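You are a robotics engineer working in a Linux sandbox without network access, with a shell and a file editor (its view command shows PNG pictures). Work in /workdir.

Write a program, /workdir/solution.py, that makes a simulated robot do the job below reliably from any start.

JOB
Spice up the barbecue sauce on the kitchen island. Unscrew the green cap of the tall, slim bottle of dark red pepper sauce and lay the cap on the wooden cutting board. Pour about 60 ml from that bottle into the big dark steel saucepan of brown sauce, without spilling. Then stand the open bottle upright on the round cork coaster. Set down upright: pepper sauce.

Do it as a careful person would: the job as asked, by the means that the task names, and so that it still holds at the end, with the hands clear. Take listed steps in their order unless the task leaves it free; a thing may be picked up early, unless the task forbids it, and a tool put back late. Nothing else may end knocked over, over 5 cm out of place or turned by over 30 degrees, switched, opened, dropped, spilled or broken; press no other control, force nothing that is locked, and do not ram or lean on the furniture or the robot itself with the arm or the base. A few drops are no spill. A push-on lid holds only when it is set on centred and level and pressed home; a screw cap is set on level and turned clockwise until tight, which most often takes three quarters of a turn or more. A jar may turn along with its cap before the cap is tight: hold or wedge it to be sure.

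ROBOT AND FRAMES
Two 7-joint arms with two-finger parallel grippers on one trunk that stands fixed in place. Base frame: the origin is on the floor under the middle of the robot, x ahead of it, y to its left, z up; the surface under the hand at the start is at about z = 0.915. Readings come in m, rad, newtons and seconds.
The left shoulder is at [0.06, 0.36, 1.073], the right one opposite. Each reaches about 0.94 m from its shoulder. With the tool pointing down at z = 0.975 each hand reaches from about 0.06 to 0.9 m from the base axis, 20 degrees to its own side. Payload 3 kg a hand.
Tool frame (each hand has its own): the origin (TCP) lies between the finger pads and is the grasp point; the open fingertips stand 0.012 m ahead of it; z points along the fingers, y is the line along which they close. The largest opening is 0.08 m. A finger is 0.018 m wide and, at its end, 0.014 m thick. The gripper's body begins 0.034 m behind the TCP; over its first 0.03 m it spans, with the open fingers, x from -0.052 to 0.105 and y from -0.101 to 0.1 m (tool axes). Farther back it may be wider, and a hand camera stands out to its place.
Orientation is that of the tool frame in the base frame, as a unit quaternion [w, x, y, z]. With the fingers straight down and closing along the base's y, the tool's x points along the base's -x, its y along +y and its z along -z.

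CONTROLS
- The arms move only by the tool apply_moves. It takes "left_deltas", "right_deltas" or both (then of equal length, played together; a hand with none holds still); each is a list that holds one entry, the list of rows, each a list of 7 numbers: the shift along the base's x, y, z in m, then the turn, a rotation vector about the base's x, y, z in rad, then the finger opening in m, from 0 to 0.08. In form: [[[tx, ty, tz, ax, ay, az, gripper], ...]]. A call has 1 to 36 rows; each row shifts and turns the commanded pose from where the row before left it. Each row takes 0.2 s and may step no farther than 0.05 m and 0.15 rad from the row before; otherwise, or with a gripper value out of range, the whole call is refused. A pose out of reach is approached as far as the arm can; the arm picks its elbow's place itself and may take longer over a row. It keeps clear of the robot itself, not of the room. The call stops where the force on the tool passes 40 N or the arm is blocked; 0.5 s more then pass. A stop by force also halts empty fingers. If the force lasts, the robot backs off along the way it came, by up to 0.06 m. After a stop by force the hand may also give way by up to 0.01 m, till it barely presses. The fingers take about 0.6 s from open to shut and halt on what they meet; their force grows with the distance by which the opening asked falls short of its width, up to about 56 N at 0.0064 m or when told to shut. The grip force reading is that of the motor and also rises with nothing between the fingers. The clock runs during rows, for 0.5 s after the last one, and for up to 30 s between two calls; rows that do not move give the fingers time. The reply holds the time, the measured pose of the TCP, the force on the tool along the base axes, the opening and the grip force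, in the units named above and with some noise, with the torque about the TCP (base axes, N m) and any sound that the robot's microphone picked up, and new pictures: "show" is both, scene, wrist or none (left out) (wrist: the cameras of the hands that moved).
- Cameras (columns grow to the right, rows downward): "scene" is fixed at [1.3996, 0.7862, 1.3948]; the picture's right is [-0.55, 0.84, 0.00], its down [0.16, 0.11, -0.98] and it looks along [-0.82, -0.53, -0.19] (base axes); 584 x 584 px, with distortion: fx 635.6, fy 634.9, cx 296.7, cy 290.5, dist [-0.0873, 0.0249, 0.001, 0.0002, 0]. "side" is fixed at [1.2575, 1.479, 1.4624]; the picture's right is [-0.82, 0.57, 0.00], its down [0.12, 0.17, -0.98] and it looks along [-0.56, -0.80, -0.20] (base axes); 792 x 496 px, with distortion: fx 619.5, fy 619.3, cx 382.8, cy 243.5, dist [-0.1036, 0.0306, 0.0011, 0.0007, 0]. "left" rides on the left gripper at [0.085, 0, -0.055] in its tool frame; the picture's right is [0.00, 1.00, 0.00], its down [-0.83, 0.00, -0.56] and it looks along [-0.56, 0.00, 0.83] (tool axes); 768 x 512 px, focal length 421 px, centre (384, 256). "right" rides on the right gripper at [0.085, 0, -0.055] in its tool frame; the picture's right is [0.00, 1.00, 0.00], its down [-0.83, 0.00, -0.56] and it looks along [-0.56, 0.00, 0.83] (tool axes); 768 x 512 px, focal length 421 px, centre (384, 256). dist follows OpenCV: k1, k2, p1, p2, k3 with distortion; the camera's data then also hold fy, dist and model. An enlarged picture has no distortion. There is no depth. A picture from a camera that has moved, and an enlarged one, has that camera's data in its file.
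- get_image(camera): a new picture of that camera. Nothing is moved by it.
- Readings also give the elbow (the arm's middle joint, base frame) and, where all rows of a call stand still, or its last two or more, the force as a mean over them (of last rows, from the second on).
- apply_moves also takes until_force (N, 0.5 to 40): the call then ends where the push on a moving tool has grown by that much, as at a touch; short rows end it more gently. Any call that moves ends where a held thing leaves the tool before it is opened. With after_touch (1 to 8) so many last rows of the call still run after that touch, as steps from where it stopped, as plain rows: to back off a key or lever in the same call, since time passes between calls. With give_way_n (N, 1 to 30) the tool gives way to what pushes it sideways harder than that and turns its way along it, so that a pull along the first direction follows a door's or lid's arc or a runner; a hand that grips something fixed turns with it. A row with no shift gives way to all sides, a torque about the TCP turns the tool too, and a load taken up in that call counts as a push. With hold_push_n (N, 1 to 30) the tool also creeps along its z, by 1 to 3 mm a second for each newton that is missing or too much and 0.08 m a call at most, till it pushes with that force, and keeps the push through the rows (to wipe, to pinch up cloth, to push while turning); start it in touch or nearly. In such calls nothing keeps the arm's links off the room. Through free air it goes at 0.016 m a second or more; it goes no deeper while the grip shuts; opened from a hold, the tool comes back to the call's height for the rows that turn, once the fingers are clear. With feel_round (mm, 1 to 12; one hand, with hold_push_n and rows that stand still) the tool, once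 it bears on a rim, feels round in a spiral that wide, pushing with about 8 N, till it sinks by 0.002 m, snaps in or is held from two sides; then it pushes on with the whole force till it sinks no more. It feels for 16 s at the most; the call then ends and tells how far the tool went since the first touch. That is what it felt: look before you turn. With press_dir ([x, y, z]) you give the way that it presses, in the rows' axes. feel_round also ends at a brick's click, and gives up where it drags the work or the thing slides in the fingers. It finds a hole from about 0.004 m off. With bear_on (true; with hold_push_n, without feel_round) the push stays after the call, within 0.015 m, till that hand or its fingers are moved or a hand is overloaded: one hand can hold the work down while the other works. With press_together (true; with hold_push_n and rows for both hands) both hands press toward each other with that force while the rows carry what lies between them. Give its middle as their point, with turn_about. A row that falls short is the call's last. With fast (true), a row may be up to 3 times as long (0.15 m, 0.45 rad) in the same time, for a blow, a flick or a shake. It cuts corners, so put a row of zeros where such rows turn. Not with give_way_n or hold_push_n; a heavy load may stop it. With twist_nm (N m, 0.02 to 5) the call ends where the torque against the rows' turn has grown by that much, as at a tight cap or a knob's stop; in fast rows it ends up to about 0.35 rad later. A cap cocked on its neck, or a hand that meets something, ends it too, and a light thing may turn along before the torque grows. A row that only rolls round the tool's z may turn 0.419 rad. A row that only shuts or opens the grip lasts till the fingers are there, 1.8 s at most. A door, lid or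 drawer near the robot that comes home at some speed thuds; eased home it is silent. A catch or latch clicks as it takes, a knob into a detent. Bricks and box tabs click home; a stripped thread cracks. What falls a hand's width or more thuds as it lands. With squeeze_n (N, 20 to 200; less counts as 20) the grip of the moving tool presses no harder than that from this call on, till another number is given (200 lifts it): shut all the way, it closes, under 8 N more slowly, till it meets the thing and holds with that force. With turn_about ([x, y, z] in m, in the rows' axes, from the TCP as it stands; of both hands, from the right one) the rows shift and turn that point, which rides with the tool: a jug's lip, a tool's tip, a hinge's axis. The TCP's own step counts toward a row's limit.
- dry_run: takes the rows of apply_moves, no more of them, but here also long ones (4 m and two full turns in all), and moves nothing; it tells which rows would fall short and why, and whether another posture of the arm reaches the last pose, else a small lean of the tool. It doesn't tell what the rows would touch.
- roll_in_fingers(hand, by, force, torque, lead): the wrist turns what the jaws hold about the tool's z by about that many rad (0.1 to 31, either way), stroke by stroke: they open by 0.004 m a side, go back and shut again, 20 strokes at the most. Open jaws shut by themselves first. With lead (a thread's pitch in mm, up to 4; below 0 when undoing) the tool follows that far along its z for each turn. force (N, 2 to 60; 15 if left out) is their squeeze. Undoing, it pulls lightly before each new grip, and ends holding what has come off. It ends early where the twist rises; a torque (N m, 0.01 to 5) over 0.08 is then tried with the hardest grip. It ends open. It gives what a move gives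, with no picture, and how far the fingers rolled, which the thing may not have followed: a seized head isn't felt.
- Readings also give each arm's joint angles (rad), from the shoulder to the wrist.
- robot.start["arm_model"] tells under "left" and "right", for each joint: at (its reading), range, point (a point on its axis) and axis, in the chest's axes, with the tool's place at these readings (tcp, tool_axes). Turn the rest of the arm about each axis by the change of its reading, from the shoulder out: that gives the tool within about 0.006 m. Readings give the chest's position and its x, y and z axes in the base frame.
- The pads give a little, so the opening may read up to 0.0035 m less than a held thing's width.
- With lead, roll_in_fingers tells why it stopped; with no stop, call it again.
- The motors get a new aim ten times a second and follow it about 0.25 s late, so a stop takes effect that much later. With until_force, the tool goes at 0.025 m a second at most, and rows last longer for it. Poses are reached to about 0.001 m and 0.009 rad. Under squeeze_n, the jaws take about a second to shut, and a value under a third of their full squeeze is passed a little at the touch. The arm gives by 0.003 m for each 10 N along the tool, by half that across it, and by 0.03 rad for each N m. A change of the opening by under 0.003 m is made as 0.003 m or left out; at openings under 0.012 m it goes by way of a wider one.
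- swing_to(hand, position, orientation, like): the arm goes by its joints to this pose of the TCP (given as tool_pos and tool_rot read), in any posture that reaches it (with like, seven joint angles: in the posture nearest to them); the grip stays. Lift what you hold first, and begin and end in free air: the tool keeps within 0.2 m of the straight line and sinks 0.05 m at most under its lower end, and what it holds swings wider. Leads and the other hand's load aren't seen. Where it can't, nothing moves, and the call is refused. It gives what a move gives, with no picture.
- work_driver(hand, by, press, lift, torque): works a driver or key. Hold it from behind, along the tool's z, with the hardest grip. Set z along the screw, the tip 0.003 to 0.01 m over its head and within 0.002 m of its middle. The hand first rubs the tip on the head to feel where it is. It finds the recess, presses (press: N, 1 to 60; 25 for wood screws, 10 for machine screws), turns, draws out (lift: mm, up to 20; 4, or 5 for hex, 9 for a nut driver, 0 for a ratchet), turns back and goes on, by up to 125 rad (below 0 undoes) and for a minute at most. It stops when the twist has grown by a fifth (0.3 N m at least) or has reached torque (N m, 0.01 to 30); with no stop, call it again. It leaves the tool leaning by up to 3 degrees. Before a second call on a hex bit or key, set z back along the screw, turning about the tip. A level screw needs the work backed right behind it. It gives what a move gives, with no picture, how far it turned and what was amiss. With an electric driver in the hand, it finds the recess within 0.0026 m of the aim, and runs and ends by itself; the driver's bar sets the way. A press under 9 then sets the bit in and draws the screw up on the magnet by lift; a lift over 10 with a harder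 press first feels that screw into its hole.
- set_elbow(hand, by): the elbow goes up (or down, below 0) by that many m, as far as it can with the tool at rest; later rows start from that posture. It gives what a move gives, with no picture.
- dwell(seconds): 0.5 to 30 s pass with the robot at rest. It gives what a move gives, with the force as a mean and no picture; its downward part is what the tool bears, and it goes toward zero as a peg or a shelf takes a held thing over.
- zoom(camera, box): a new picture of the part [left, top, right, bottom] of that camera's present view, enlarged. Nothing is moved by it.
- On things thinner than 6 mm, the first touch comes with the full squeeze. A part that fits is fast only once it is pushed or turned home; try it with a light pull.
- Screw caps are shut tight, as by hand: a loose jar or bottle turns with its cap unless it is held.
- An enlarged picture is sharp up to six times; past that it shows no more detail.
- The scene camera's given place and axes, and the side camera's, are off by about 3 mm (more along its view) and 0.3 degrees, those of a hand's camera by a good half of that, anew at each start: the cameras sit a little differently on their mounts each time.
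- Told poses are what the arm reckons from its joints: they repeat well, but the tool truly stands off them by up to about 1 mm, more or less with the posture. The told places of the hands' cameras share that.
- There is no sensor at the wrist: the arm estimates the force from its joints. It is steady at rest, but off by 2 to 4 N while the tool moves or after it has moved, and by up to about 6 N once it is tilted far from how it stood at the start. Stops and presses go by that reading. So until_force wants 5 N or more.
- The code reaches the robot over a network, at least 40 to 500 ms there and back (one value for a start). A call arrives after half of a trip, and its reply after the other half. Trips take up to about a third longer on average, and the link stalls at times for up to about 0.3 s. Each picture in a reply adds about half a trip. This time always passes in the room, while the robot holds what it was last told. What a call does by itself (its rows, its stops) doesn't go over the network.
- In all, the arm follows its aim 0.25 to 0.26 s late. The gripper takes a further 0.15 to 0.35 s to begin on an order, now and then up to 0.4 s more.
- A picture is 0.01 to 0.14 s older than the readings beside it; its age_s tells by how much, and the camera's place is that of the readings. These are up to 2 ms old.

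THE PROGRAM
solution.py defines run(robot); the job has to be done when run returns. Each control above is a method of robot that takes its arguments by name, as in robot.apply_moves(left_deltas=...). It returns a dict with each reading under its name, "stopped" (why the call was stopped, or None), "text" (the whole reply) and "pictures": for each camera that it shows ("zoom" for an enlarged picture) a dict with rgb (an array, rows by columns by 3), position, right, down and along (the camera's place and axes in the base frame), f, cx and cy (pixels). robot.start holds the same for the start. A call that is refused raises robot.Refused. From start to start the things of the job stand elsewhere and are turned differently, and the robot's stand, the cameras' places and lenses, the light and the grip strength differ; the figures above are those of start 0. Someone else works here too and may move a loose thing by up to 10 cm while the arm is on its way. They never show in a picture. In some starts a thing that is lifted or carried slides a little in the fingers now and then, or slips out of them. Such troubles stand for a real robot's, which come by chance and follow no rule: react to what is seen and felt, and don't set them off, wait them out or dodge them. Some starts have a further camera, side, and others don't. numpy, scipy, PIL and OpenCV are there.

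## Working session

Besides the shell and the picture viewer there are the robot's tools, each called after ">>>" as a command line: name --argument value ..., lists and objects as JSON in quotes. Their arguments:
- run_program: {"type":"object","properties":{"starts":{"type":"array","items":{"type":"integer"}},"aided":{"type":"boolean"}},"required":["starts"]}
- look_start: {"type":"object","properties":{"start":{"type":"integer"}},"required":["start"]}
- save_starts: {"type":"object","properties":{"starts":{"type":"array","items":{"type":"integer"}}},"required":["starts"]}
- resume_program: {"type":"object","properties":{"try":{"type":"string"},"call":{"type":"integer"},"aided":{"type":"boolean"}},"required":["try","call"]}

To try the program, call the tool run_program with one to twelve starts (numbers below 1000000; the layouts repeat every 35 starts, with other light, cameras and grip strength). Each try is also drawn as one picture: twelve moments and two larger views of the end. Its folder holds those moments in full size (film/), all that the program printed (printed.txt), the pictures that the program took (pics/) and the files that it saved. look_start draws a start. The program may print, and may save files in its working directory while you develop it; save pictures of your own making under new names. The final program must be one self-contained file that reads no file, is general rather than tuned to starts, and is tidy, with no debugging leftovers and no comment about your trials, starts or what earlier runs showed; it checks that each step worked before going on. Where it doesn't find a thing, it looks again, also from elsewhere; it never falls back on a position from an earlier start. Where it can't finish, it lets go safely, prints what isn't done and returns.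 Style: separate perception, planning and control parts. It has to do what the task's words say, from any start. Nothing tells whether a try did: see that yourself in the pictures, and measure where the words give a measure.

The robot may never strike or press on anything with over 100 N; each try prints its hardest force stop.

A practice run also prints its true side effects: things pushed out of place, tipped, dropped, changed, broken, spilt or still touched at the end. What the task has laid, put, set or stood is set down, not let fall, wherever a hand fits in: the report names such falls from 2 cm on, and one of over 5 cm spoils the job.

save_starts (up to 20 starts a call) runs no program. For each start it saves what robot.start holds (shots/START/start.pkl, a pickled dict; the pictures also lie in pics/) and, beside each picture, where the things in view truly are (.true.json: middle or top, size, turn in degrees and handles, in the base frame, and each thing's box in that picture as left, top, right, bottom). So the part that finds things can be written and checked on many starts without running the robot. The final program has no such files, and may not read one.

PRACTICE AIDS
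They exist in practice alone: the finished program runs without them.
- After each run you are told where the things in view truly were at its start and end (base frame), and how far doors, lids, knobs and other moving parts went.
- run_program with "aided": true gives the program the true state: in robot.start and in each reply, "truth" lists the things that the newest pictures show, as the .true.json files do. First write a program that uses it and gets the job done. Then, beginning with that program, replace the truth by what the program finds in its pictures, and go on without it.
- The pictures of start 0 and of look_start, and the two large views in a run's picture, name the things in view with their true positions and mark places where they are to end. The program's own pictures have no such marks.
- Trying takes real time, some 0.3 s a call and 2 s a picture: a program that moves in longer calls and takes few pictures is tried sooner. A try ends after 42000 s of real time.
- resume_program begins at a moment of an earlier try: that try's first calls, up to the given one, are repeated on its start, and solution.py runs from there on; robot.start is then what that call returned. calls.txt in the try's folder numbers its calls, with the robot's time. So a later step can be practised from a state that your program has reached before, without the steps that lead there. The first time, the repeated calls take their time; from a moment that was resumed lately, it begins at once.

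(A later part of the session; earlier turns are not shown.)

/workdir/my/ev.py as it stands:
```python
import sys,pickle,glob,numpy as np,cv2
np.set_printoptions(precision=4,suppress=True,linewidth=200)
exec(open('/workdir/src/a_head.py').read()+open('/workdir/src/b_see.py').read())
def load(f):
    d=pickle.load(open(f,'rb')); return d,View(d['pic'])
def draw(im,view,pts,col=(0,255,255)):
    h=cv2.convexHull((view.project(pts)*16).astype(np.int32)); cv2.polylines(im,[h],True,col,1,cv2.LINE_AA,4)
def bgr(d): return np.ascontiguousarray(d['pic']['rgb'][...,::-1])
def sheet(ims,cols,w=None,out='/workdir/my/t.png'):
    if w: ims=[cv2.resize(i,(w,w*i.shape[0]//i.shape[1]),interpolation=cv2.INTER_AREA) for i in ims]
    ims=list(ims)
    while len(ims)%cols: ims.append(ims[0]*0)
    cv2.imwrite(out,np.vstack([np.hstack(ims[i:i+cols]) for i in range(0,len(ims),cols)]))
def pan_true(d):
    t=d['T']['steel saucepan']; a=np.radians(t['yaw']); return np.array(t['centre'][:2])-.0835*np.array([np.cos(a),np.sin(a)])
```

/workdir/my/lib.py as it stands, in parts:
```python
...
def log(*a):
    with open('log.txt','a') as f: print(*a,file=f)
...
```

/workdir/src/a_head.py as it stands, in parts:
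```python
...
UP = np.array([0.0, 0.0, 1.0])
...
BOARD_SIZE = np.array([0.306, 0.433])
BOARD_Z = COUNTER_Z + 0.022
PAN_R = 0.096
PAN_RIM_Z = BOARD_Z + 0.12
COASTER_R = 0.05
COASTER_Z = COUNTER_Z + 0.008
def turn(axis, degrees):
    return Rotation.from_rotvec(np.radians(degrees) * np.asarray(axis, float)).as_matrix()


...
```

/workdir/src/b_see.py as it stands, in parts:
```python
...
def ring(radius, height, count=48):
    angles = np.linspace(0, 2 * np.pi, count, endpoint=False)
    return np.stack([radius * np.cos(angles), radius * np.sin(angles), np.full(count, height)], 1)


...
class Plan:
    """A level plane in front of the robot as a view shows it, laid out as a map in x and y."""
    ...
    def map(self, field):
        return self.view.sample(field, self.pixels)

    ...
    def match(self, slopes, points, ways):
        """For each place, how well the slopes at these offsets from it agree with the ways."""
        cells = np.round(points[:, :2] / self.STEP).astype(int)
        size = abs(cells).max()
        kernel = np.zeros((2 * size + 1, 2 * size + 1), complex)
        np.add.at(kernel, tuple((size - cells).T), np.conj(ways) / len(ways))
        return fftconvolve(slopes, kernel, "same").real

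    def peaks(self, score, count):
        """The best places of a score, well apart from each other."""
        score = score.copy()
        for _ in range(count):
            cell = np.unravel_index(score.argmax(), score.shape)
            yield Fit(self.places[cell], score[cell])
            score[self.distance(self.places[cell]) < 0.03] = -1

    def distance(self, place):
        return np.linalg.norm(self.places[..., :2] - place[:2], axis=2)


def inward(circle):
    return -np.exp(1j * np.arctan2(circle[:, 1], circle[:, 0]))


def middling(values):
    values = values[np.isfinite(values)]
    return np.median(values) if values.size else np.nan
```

View /workdir/my/t.png

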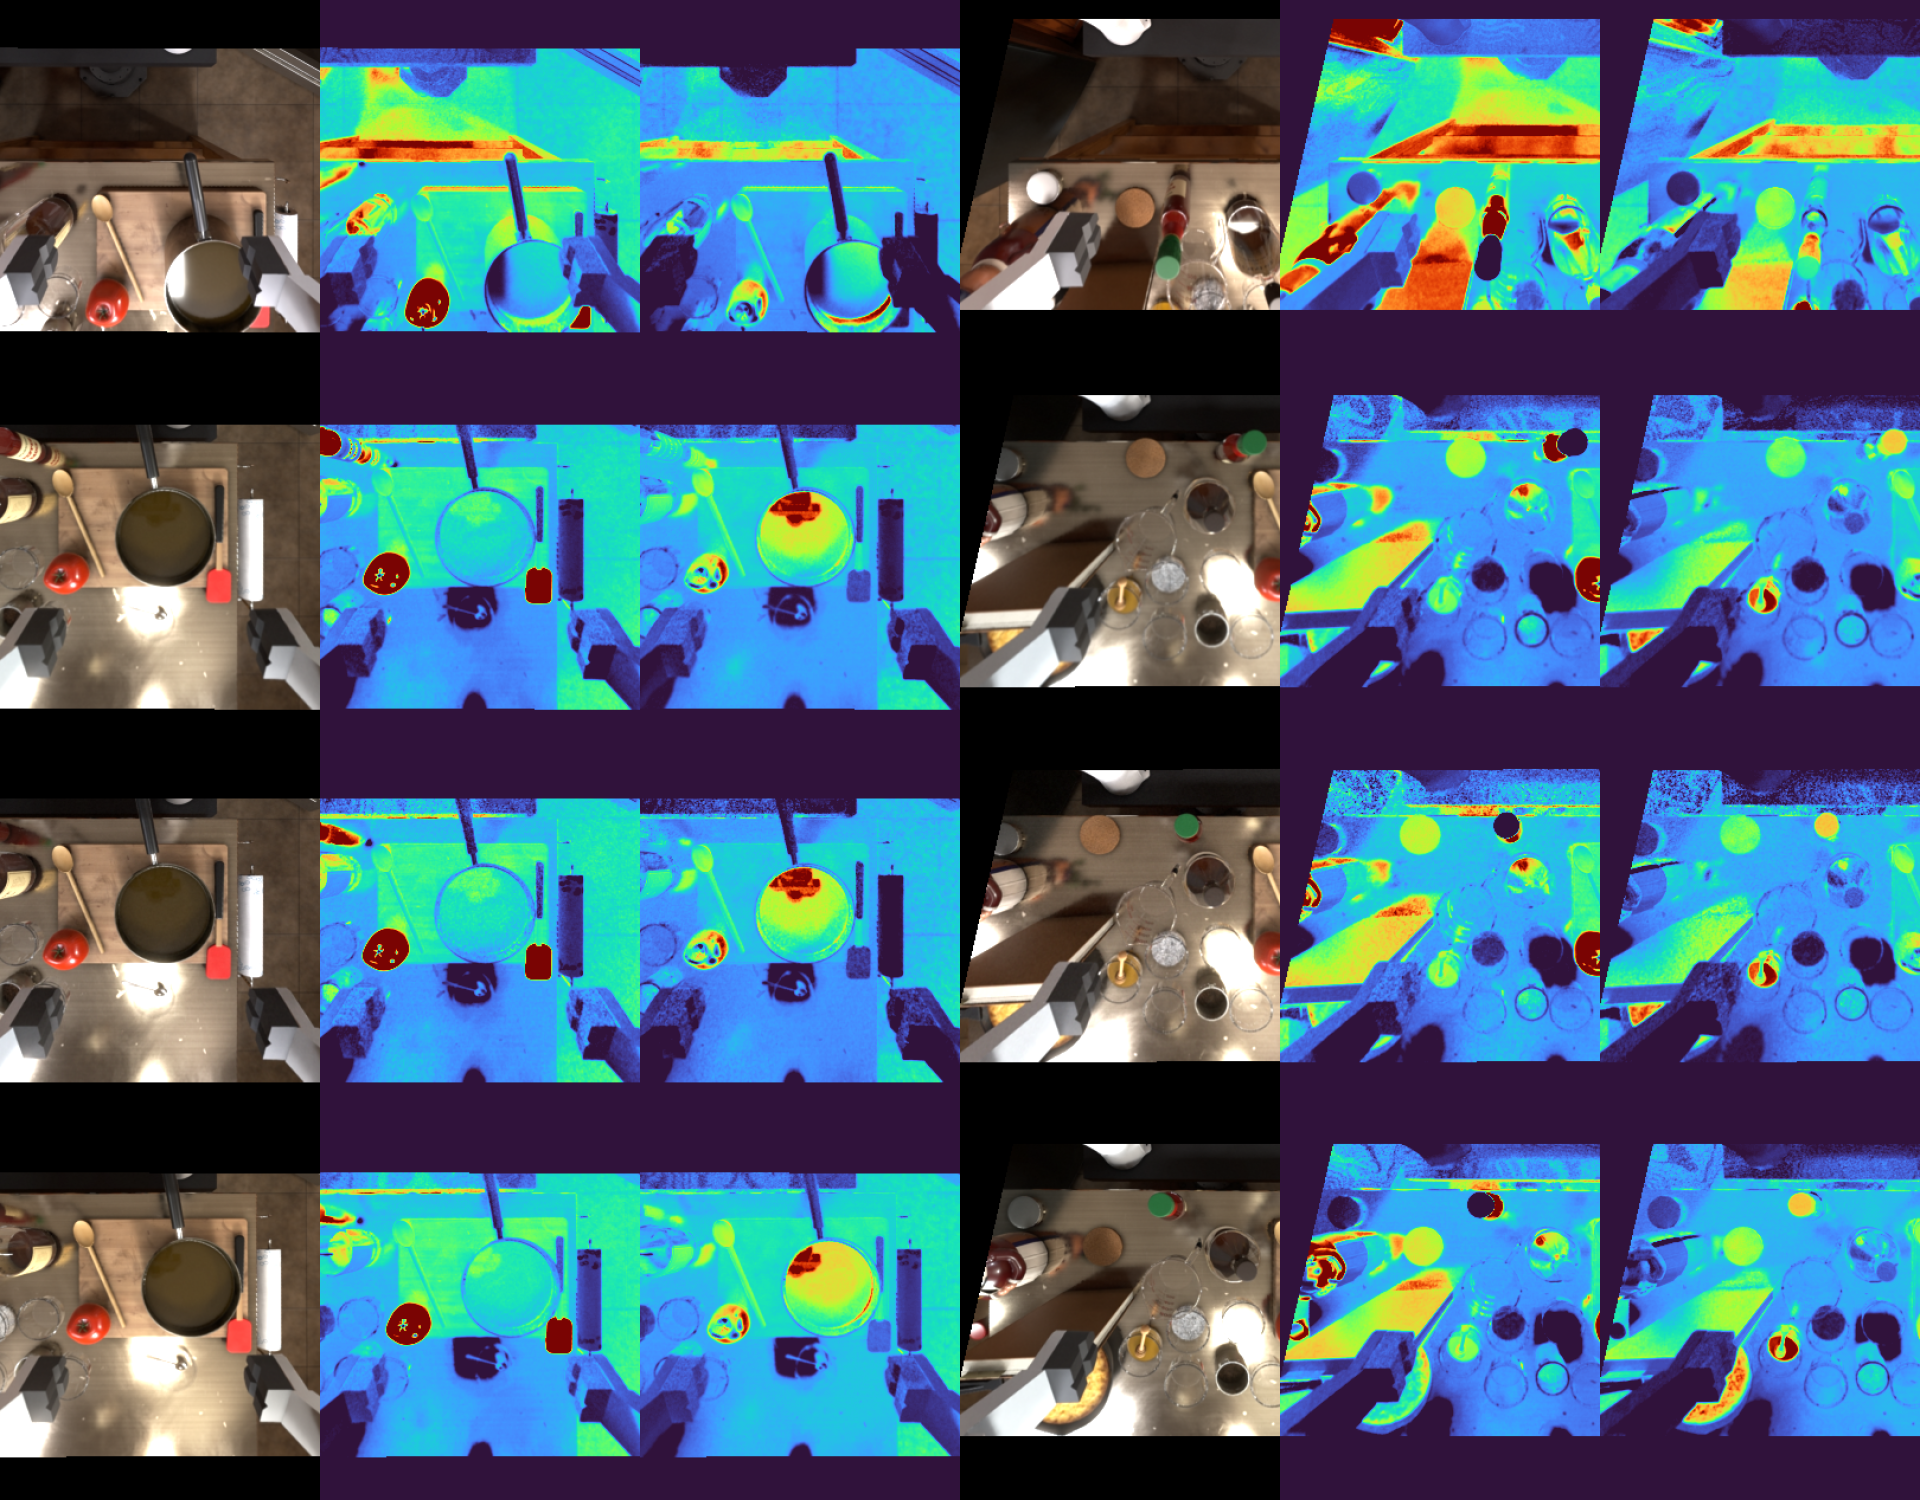

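```bash
cd /workdir && cat >> src/b_see.py <<'E'


def find_coaster(view):
    """The middle of the coaster's top: a disc of its size, warmer than the counter, of cork's hue."""
    plan = Plan(view, COASTER_Z)
    circle = ring(COASTER_R, 0.0, 90)
    score = plan.match(plan.slopes(view.pink + view.yellow, 0.03), circle, inward(circle))
    pink, yellow = plan.map(view.pink), plan.map(view.yellow)
    cork = (pink > 0.2) & (pink < 0.65) & (abs(yellow - pink) < 0.2)
    for fit in plan.peaks(score, 4):
        border = abs(plan.distance(fit.values) - (COASTER_R - 0.008)) < 0.003
        if fit.support > 0.0 and cork[border].mean() > 0.0:
            yield fit, cork[border].mean(), middling(pink[border]), middling(yellow[border])


def find_pan(view):
    """The middle of the saucepan's rim: a circle of its size round olive brown sauce."""
    plan = Plan(view, PAN_RIM_Z)
    circle = ring(PAN_R, 0.0, 120)
    slopes = plan.slopes(view.light, 0.05)
    score = plan.match(slopes ** 2 / (abs(slopes) + 1e-9), circle, inward(circle) ** 2)
    pink, yellow = plan.map(view.pink), plan.map(view.yellow)
    sauce = yellow - pink > 0.1
    for fit in plan.peaks(score, 4):
        yield fit, sauce[plan.distance(fit.values) < PAN_R].mean()


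Board = namedtuple("Board", "middle frame support")


def find_board(view):
    """The cutting board: a rectangle of its size, pinker than the counter."""
    plan = Plan(view, BOARD_Z)
    slopes = plan.slopes(view.pink, 0.01)
    along = np.linspace(-0.47, 0.47, 60)
    sides = [(way, way / 2 + 1j * way * along) for way in (1, 1j, -1, -1j)]
    points = np.concatenate([p.real * BOARD_SIZE[0] + 1j * p.imag * BOARD_SIZE[1] for _, p in sides])
    ways = np.repeat([-way for way, _ in sides], len(along))
    best = Board(None, None, 0.0)
    for yaw in range(-90, 90, 2):
        spin = np.exp(1j * np.radians(yaw))
        turned = np.stack([(points * spin).real, (points * spin).imag], 1)
        fit = next(plan.peaks(plan.match(slopes, turned, ways * spin), 1))
        if fit.support > best.support:
            best = Board(fit.values, turn(UP, yaw), fit.support)
    return best
E
cat > my/t3.py <<'E'
exec(open('/workdir/my/ev.py').read())
for f in sorted(glob.glob('runs/009*/d_*surveyL.pkl')+glob.glob('runs/009*/d_*panview.pkl')+glob.glob('runs/009*/d_*board*.pkl')+glob.glob('runs/009*/d_*spot*.pkl')):
    d,v=load(f); b=find_board(v)
    print(f[5:-4],'board',np.round((b.middle-d['T']['wooden cutting board']['centre'])[:2]*1e3),round(np.degrees(np.arctan2(b.frame[1,0],b.frame[0,0]))),round(b.support,2),' pan',*[f'{np.round((p.values[:2]-pan_true(d))*1e3)} {p.support:.2f} {s:.2f} |' for p,s in list(find_pan(v))[:3]])
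for f in sorted(glob.glob('runs/009*/d_*surveyR.pkl')+glob.glob('runs/009*/d_*coaster*.pkl')+glob.glob('runs/009*/d_*final.pkl')+glob.glob('runs/009*/d_*neckheld.pkl')):
    d,v=load(f)
    print(f[5:-4],*[f'{np.round((p.values-d["T"]["cork coaster"]["centre"])[:2]*1e3)} {p.support:.2f} {s:.2f} {a:.2f} {b:.2f}|' for p,s,a,b in list(find_coaster(v))[:3]])
E
time python my/t3.py
```

```text
009_start1/d_02_surveyL board [-11.   0.] 0 0.37  pan [-2. -2.] 0.44 0.31 | [-158. -113.] 0.30 0.00 | [ -29. -260.] 0.27 0.02 |
009_start1/d_13_board board [ -47. -234.] 82 0.33  pan [-125. -101.] 0.37 0.95 | [-338. -179.] 0.30 0.00 | [-104.  -71.] 0.26 0.99 |
009_start1/d_14_spot board [280. -27.] 48 0.24  pan [-218.  -98.] 0.21 0.00 | [-56. -98.] 0.19 0.31 | [-188. -110.] 0.16 0.03 |
009_start1/d_15_board2 board [-14. -12.] 0 0.37  pan [4. 7.] 0.30 0.44 | [-101.  -89.] 0.29 0.16 | [-338. -179.] 0.29 0.00 |
009_start1/d_17_panview board [-17.   6.] 0 0.38  pan [ 1. -2.] 0.66 0.70 | [-134. -131.] 0.41 0.00 | [-185.   67.] 0.32 0.00 |
009_start22/d_02_surveyL board [-4.  4.] 0 0.56  pan [-4.  2.] 0.77 0.90 | [-31.  20.] 0.31 0.75 | [ -28. -277.] 0.29 0.17 |
009_start22/d_13_board board [ 59. -68.] -90 0.39  pan [-199.   53.] 0.31 0.00 | [-112. -127.] 0.30 0.06 | [5. 2.] 0.28 0.93 |
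009_start22/d_14_spot board [-10. 115.] -82 0.26  pan [-58. -85.] 0.19 0.32 | [-97. -79.] 0.18 0.30 | [-220. -100.] 0.18 0.01 |
009_start22/d_15_board2 board [-1. -5.] 0 0.44  pan [5. 2.] 0.83 0.91 | [-22. -37.] 0.32 0.68 | [-112. -130.] 0.28 0.08 |
009_start22/d_17_panview board [347. 247.] 60 0.32  pan [ 5. -1.] 0.58 0.77 | [11. 29.] 0.33 0.65 | [ -55. -100.] 0.27 0.25 |
009_start3/d_02_surveyL board [-1.  1.] 0 0.57  pan [5. 2.] 0.78 0.89 | [-25.   5.] 0.40 0.79 | [ -34. -271.] 0.28 0.14 |
009_start3/d_13_board board [ 59. -68.] -90 0.4  pan [-196.   50.] 0.30 0.00 | [-112. -130.] 0.28 0.04 | [260.  11.] 0.27 0.00 |
009_start3/d_14_spot board [-10. 112.] -82 0.27  pan [-55. -88.] 0.20 0.31 | [-97. -82.] 0.20 0.29 | [-217. -106.] 0.19 0.01 |
009_start3/d_15_board2 board [-1. -5.] 0 0.44  pan [2. 2.] 0.82 0.90 | [-22. -37.] 0.31 0.68 | [-112. -130.] 0.28 0.07 |
009_start3/d_17_panview board [299. 199.] -28 0.33  pan [-1.  5.] 0.59 0.71 | [ -25. -166.] 0.26 0.04 | [ -61. -106.] 0.26 0.23 |
009_start30/d_02_surveyL board [-4.  2.] 0 0.5  pan [-4.  3.] 0.74 0.96 | [-34.  12.] 0.32 0.77 | [-28. -18.] 0.29 0.77 |
009_start30/d_13_board board [-28. -67.] 88 0.39  pan [11.  0.] 0.35 0.94 | [-124. -141.] 0.31 0.01 | [ 83. 174.] 0.25 0.29 |
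009_start30/d_14_spot board [-262.  149.] 74 0.24  pan [-55. -90.] 0.21 0.34 | [-217. -108.] 0.19 0.02 | [-97. -87.] 0.18 0.32 |
009_start30/d_15_board2 board [-1. -7.] 0 0.38  pan [5. 0.] 0.80 0.93 | [-124. -144.] 0.29 0.04 | [-34. -45.] 0.28 0.63 |
009_start30/d_17_panview board [-55. 131.] -30 0.31  pan [2. 6.] 0.56 0.66 | [-160. -129.] 0.30 0.00 | [ -25. -180.] 0.27 0.01 |
009_start1/d_01_surveyR [-6.  5.] 0.64 1.00 0.36 0.37| [114. 293.] 0.42 0.88 0.27 0.27| [ 48. 293.] 0.41 0.76 0.27 0.18|
009_start1/d_22_neckheld [-9.  5.] 0.63 1.00 0.37 0.37| [276.  83.] 0.50 0.54 0.24 0.33| [108. 206.] 0.46 0.13 1.25 0.14|
009_start1/d_23_coasterhigh [276.  74.] 0.59 0.40 0.28 0.43| [-3.  2.] 0.59 0.88 0.36 0.36| [312.  77.] 0.53 0.06 0.17 0.18|
009_start1/d_24_coasterlow [-3.  2.] 0.64 0.72 0.36 0.34| [129. -73.] 0.53 0.03 0.92 0.20| [ 264. -130.] 0.53 0.23 0.42 0.19|
009_start1/d_25_final [0. 2.] 0.66 0.65 0.40 0.33| [ 132. -394.] 0.51 0.86 0.47 0.31| [ 168. -391.] 0.43 0.68 0.46 0.30|
009_start22/d_01_surveyR [-4.  0.] 0.65 1.00 0.30 0.34| [350. -45.] 0.56 0.29 0.23 0.39| [380. -69.] 0.44 0.02 0.09 0.12|
009_start22/d_22_neckheld [347. -54.] 0.61 0.27 0.22 0.39|
009_start22/d_23_coasterhigh [ 467. -192.] 0.59 0.26 0.24 0.57| [-1.  3.] 0.55 0.73 0.30 0.33|
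009_start22/d_24_coasterlow [ 182. -213.] 0.56 0.23 0.24 0.16| [-1.  3.] 0.54 0.73 0.30 0.32| [ 284. -489.] 0.51 0.21 0.60 0.10|
009_start22/d_25_final [-1.  3.] 0.52 0.73 0.31 0.32| [347. -45.] 0.46 0.13 0.17 0.19| [ 119. -465.] 0.37 0.17 0.44 0.08|
009_start3/d_01_surveyR [305. 449.] 0.74 0.02 0.88 0.32| [-1.  2.] 0.74 1.00 0.32 0.35| [341.  68.] 0.54 0.31 0.25 0.38|
009_start3/d_22_neckheld [338.  62.] 0.57 0.39 0.24 0.37| [ 464. -235.] 0.46 0.15 0.25 0.61|
009_start3/d_23_coasterhigh [338.  68.] 0.55 0.31 0.22 0.33| [377.  56.] 0.53 0.05 0.14 0.14|
009_start3/d_24_coasterlow [  89. -124.] 0.52 0.03 0.94 0.17| [ 185. -238.] 0.52 0.19 0.33 0.18| [-1.  2.] 0.49 0.70 0.32 0.32|
009_start3/d_25_final [ 2. -1.] 0.60 0.66 0.34 0.31| [ 515. -331.] 0.43 1.00 0.47 0.48| [ 467. -289.] 0.42 0.84 0.46 0.43|
009_start30/d_01_surveyR [-5.  6.] 0.72 1.00 0.33 0.38| [241. 117.] 0.53 0.22 0.22 0.38| [199. 486.] 0.53 0.01 0.87 0.37|
009_start30/d_22_neckheld [238. 111.] 0.55 0.24 0.23 0.40| [ 358. -180.] 0.51 0.09 0.23 0.59|
009_start30/d_23_coasterhigh [-2.  3.] 0.60 0.81 0.31 0.35| [193. 372.] 0.49 0.09 0.11 0.18|
009_start30/d_24_coasterlow [-2.  3.] 0.55 0.76 0.31 0.34| [ 259. -144.] 0.54 0.38 0.28 0.23| [247. -27.] 0.44 1.00 0.44 0.52|
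009_start30/d_25_final [  73. -339.] 0.52 0.77 0.42 0.30| [1. 3.] 0.48 0.69 0.31 0.34| [ 184. -330.] 0.47 0.53 0.38 0.27|
real	0m32.485s
user	0m26.909s
sys	0m5.473s
```

```bash
cd /workdir && cat > my/t5.py <<'E'
exec(open('/workdir/my/ev.py').read())
ims=[]
for tag in ('07_capheld','21_neck','22_neckheld','24_coasterlow'):
  for s in (1,3,22,30):
    d,v=load(f'runs/009_start{s}/d_{tag}.pkl'); im=np.clip(bgr(d)*1.5,0,255).astype(np.uint8)[:,270:500]
    m=(np.dstack([v.red*0,v.green,v.red])*255).astype(np.uint8)[:,270:500]; ims+=[im,m]
sheet(ims,8)
E
python my/t5.py
```

```text
(no output)
```

View /workdir/my/t.png

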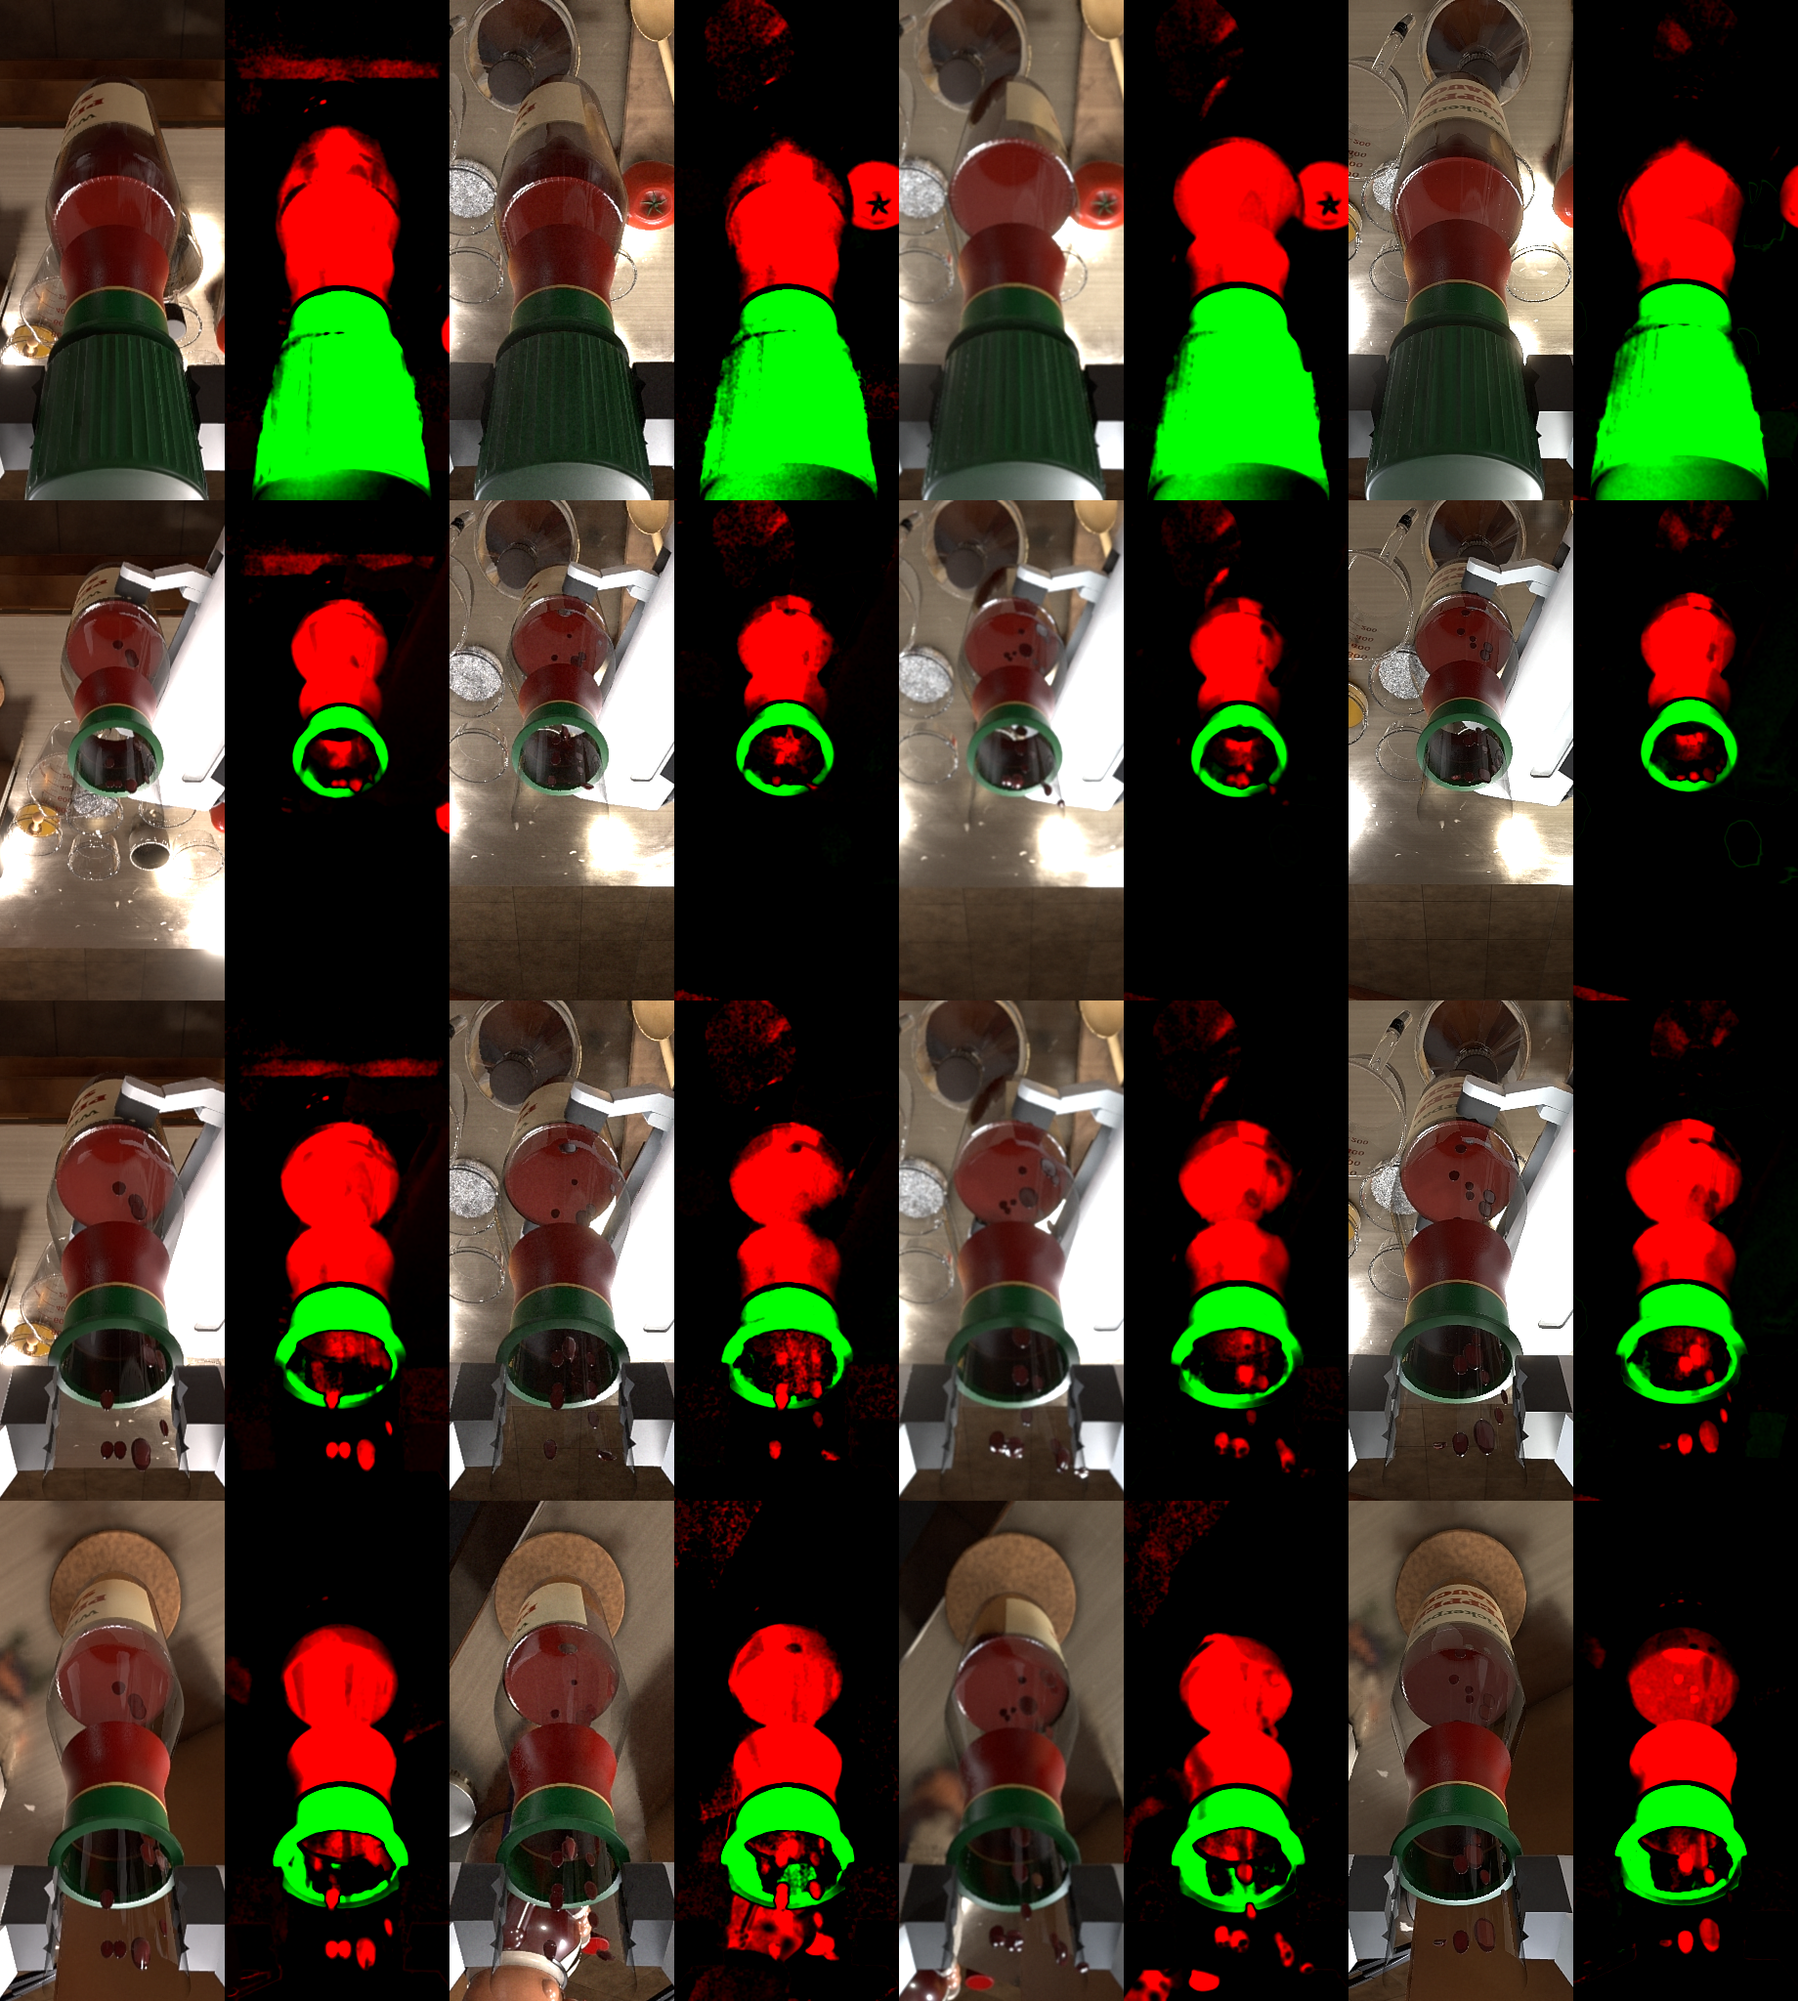

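```bash
cd /workdir && ls shots/1 shots/1/pics; python - <<'E'
import pickle,numpy as np,cv2
np.set_printoptions(precision=2,suppress=True,linewidth=200)
out=[]
for s in range(35):
    d=pickle.load(open(f'shots/{s}/start.pkl','rb'))
    for h in('left','right'):
        p=d['pictures'][h]; im=p['rgb'].astype(float)
        f=np.concatenate([im[485:505,30:70].reshape(-1,3),im[485:505,700:740].reshape(-1,3)]).mean(0); m=im.reshape(-1,3).mean(0)
        sharp=cv2.Laplacian(cv2.cvtColor(p['rgb'],cv2.COLOR_RGB2GRAY),cv2.CV_32F).std()
        out.append([s,f[1],np.log(f[0]/f[1]),np.log(f[1]/f[2]),m[1],np.log(m[0]/m[1]),np.log(m[1]/m[2]),sharp,p['f'],'dist' in p,*d[h+'_tool_pos']])
out=np.array(out,float); print(out.min(0)); print(out.max(0)); print(np.percentile(out,[10,50,90],axis=0))
E
```

```text
shots/1:
pics
start.pkl

shots/1/pics:
000_left.json
000_left.png
000_left.true.json
000_right.json
000_right.png
000_right.true.json
000_scene.json
000_scene.png
000_scene.true.json
000_side.json
000_side.png
000_side.true.json
[  0.    50.33   0.    -0.03  59.34   0.11   0.14   5.3  420.6    0.     0.33  -0.48   1.3 ]
[ 34.   106.31   0.23   0.17  92.41   0.24   0.25  50.16 420.6    0.     0.57   0.37   1.41]
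[[  3.    62.79   0.04   0.    65.24   0.14   0.15  10.22 420.6    0.     0.4   -0.36   1.32]
 [ 17.    81.38   0.08   0.03  73.28   0.17   0.18  17.55 420.6    0.     0.46  -0.04   1.35]
 [ 31.   100.89   0.14   0.08  83.25   0.22   0.21  36.03 420.6    0.     0.51   0.19   1.4 ]]
```

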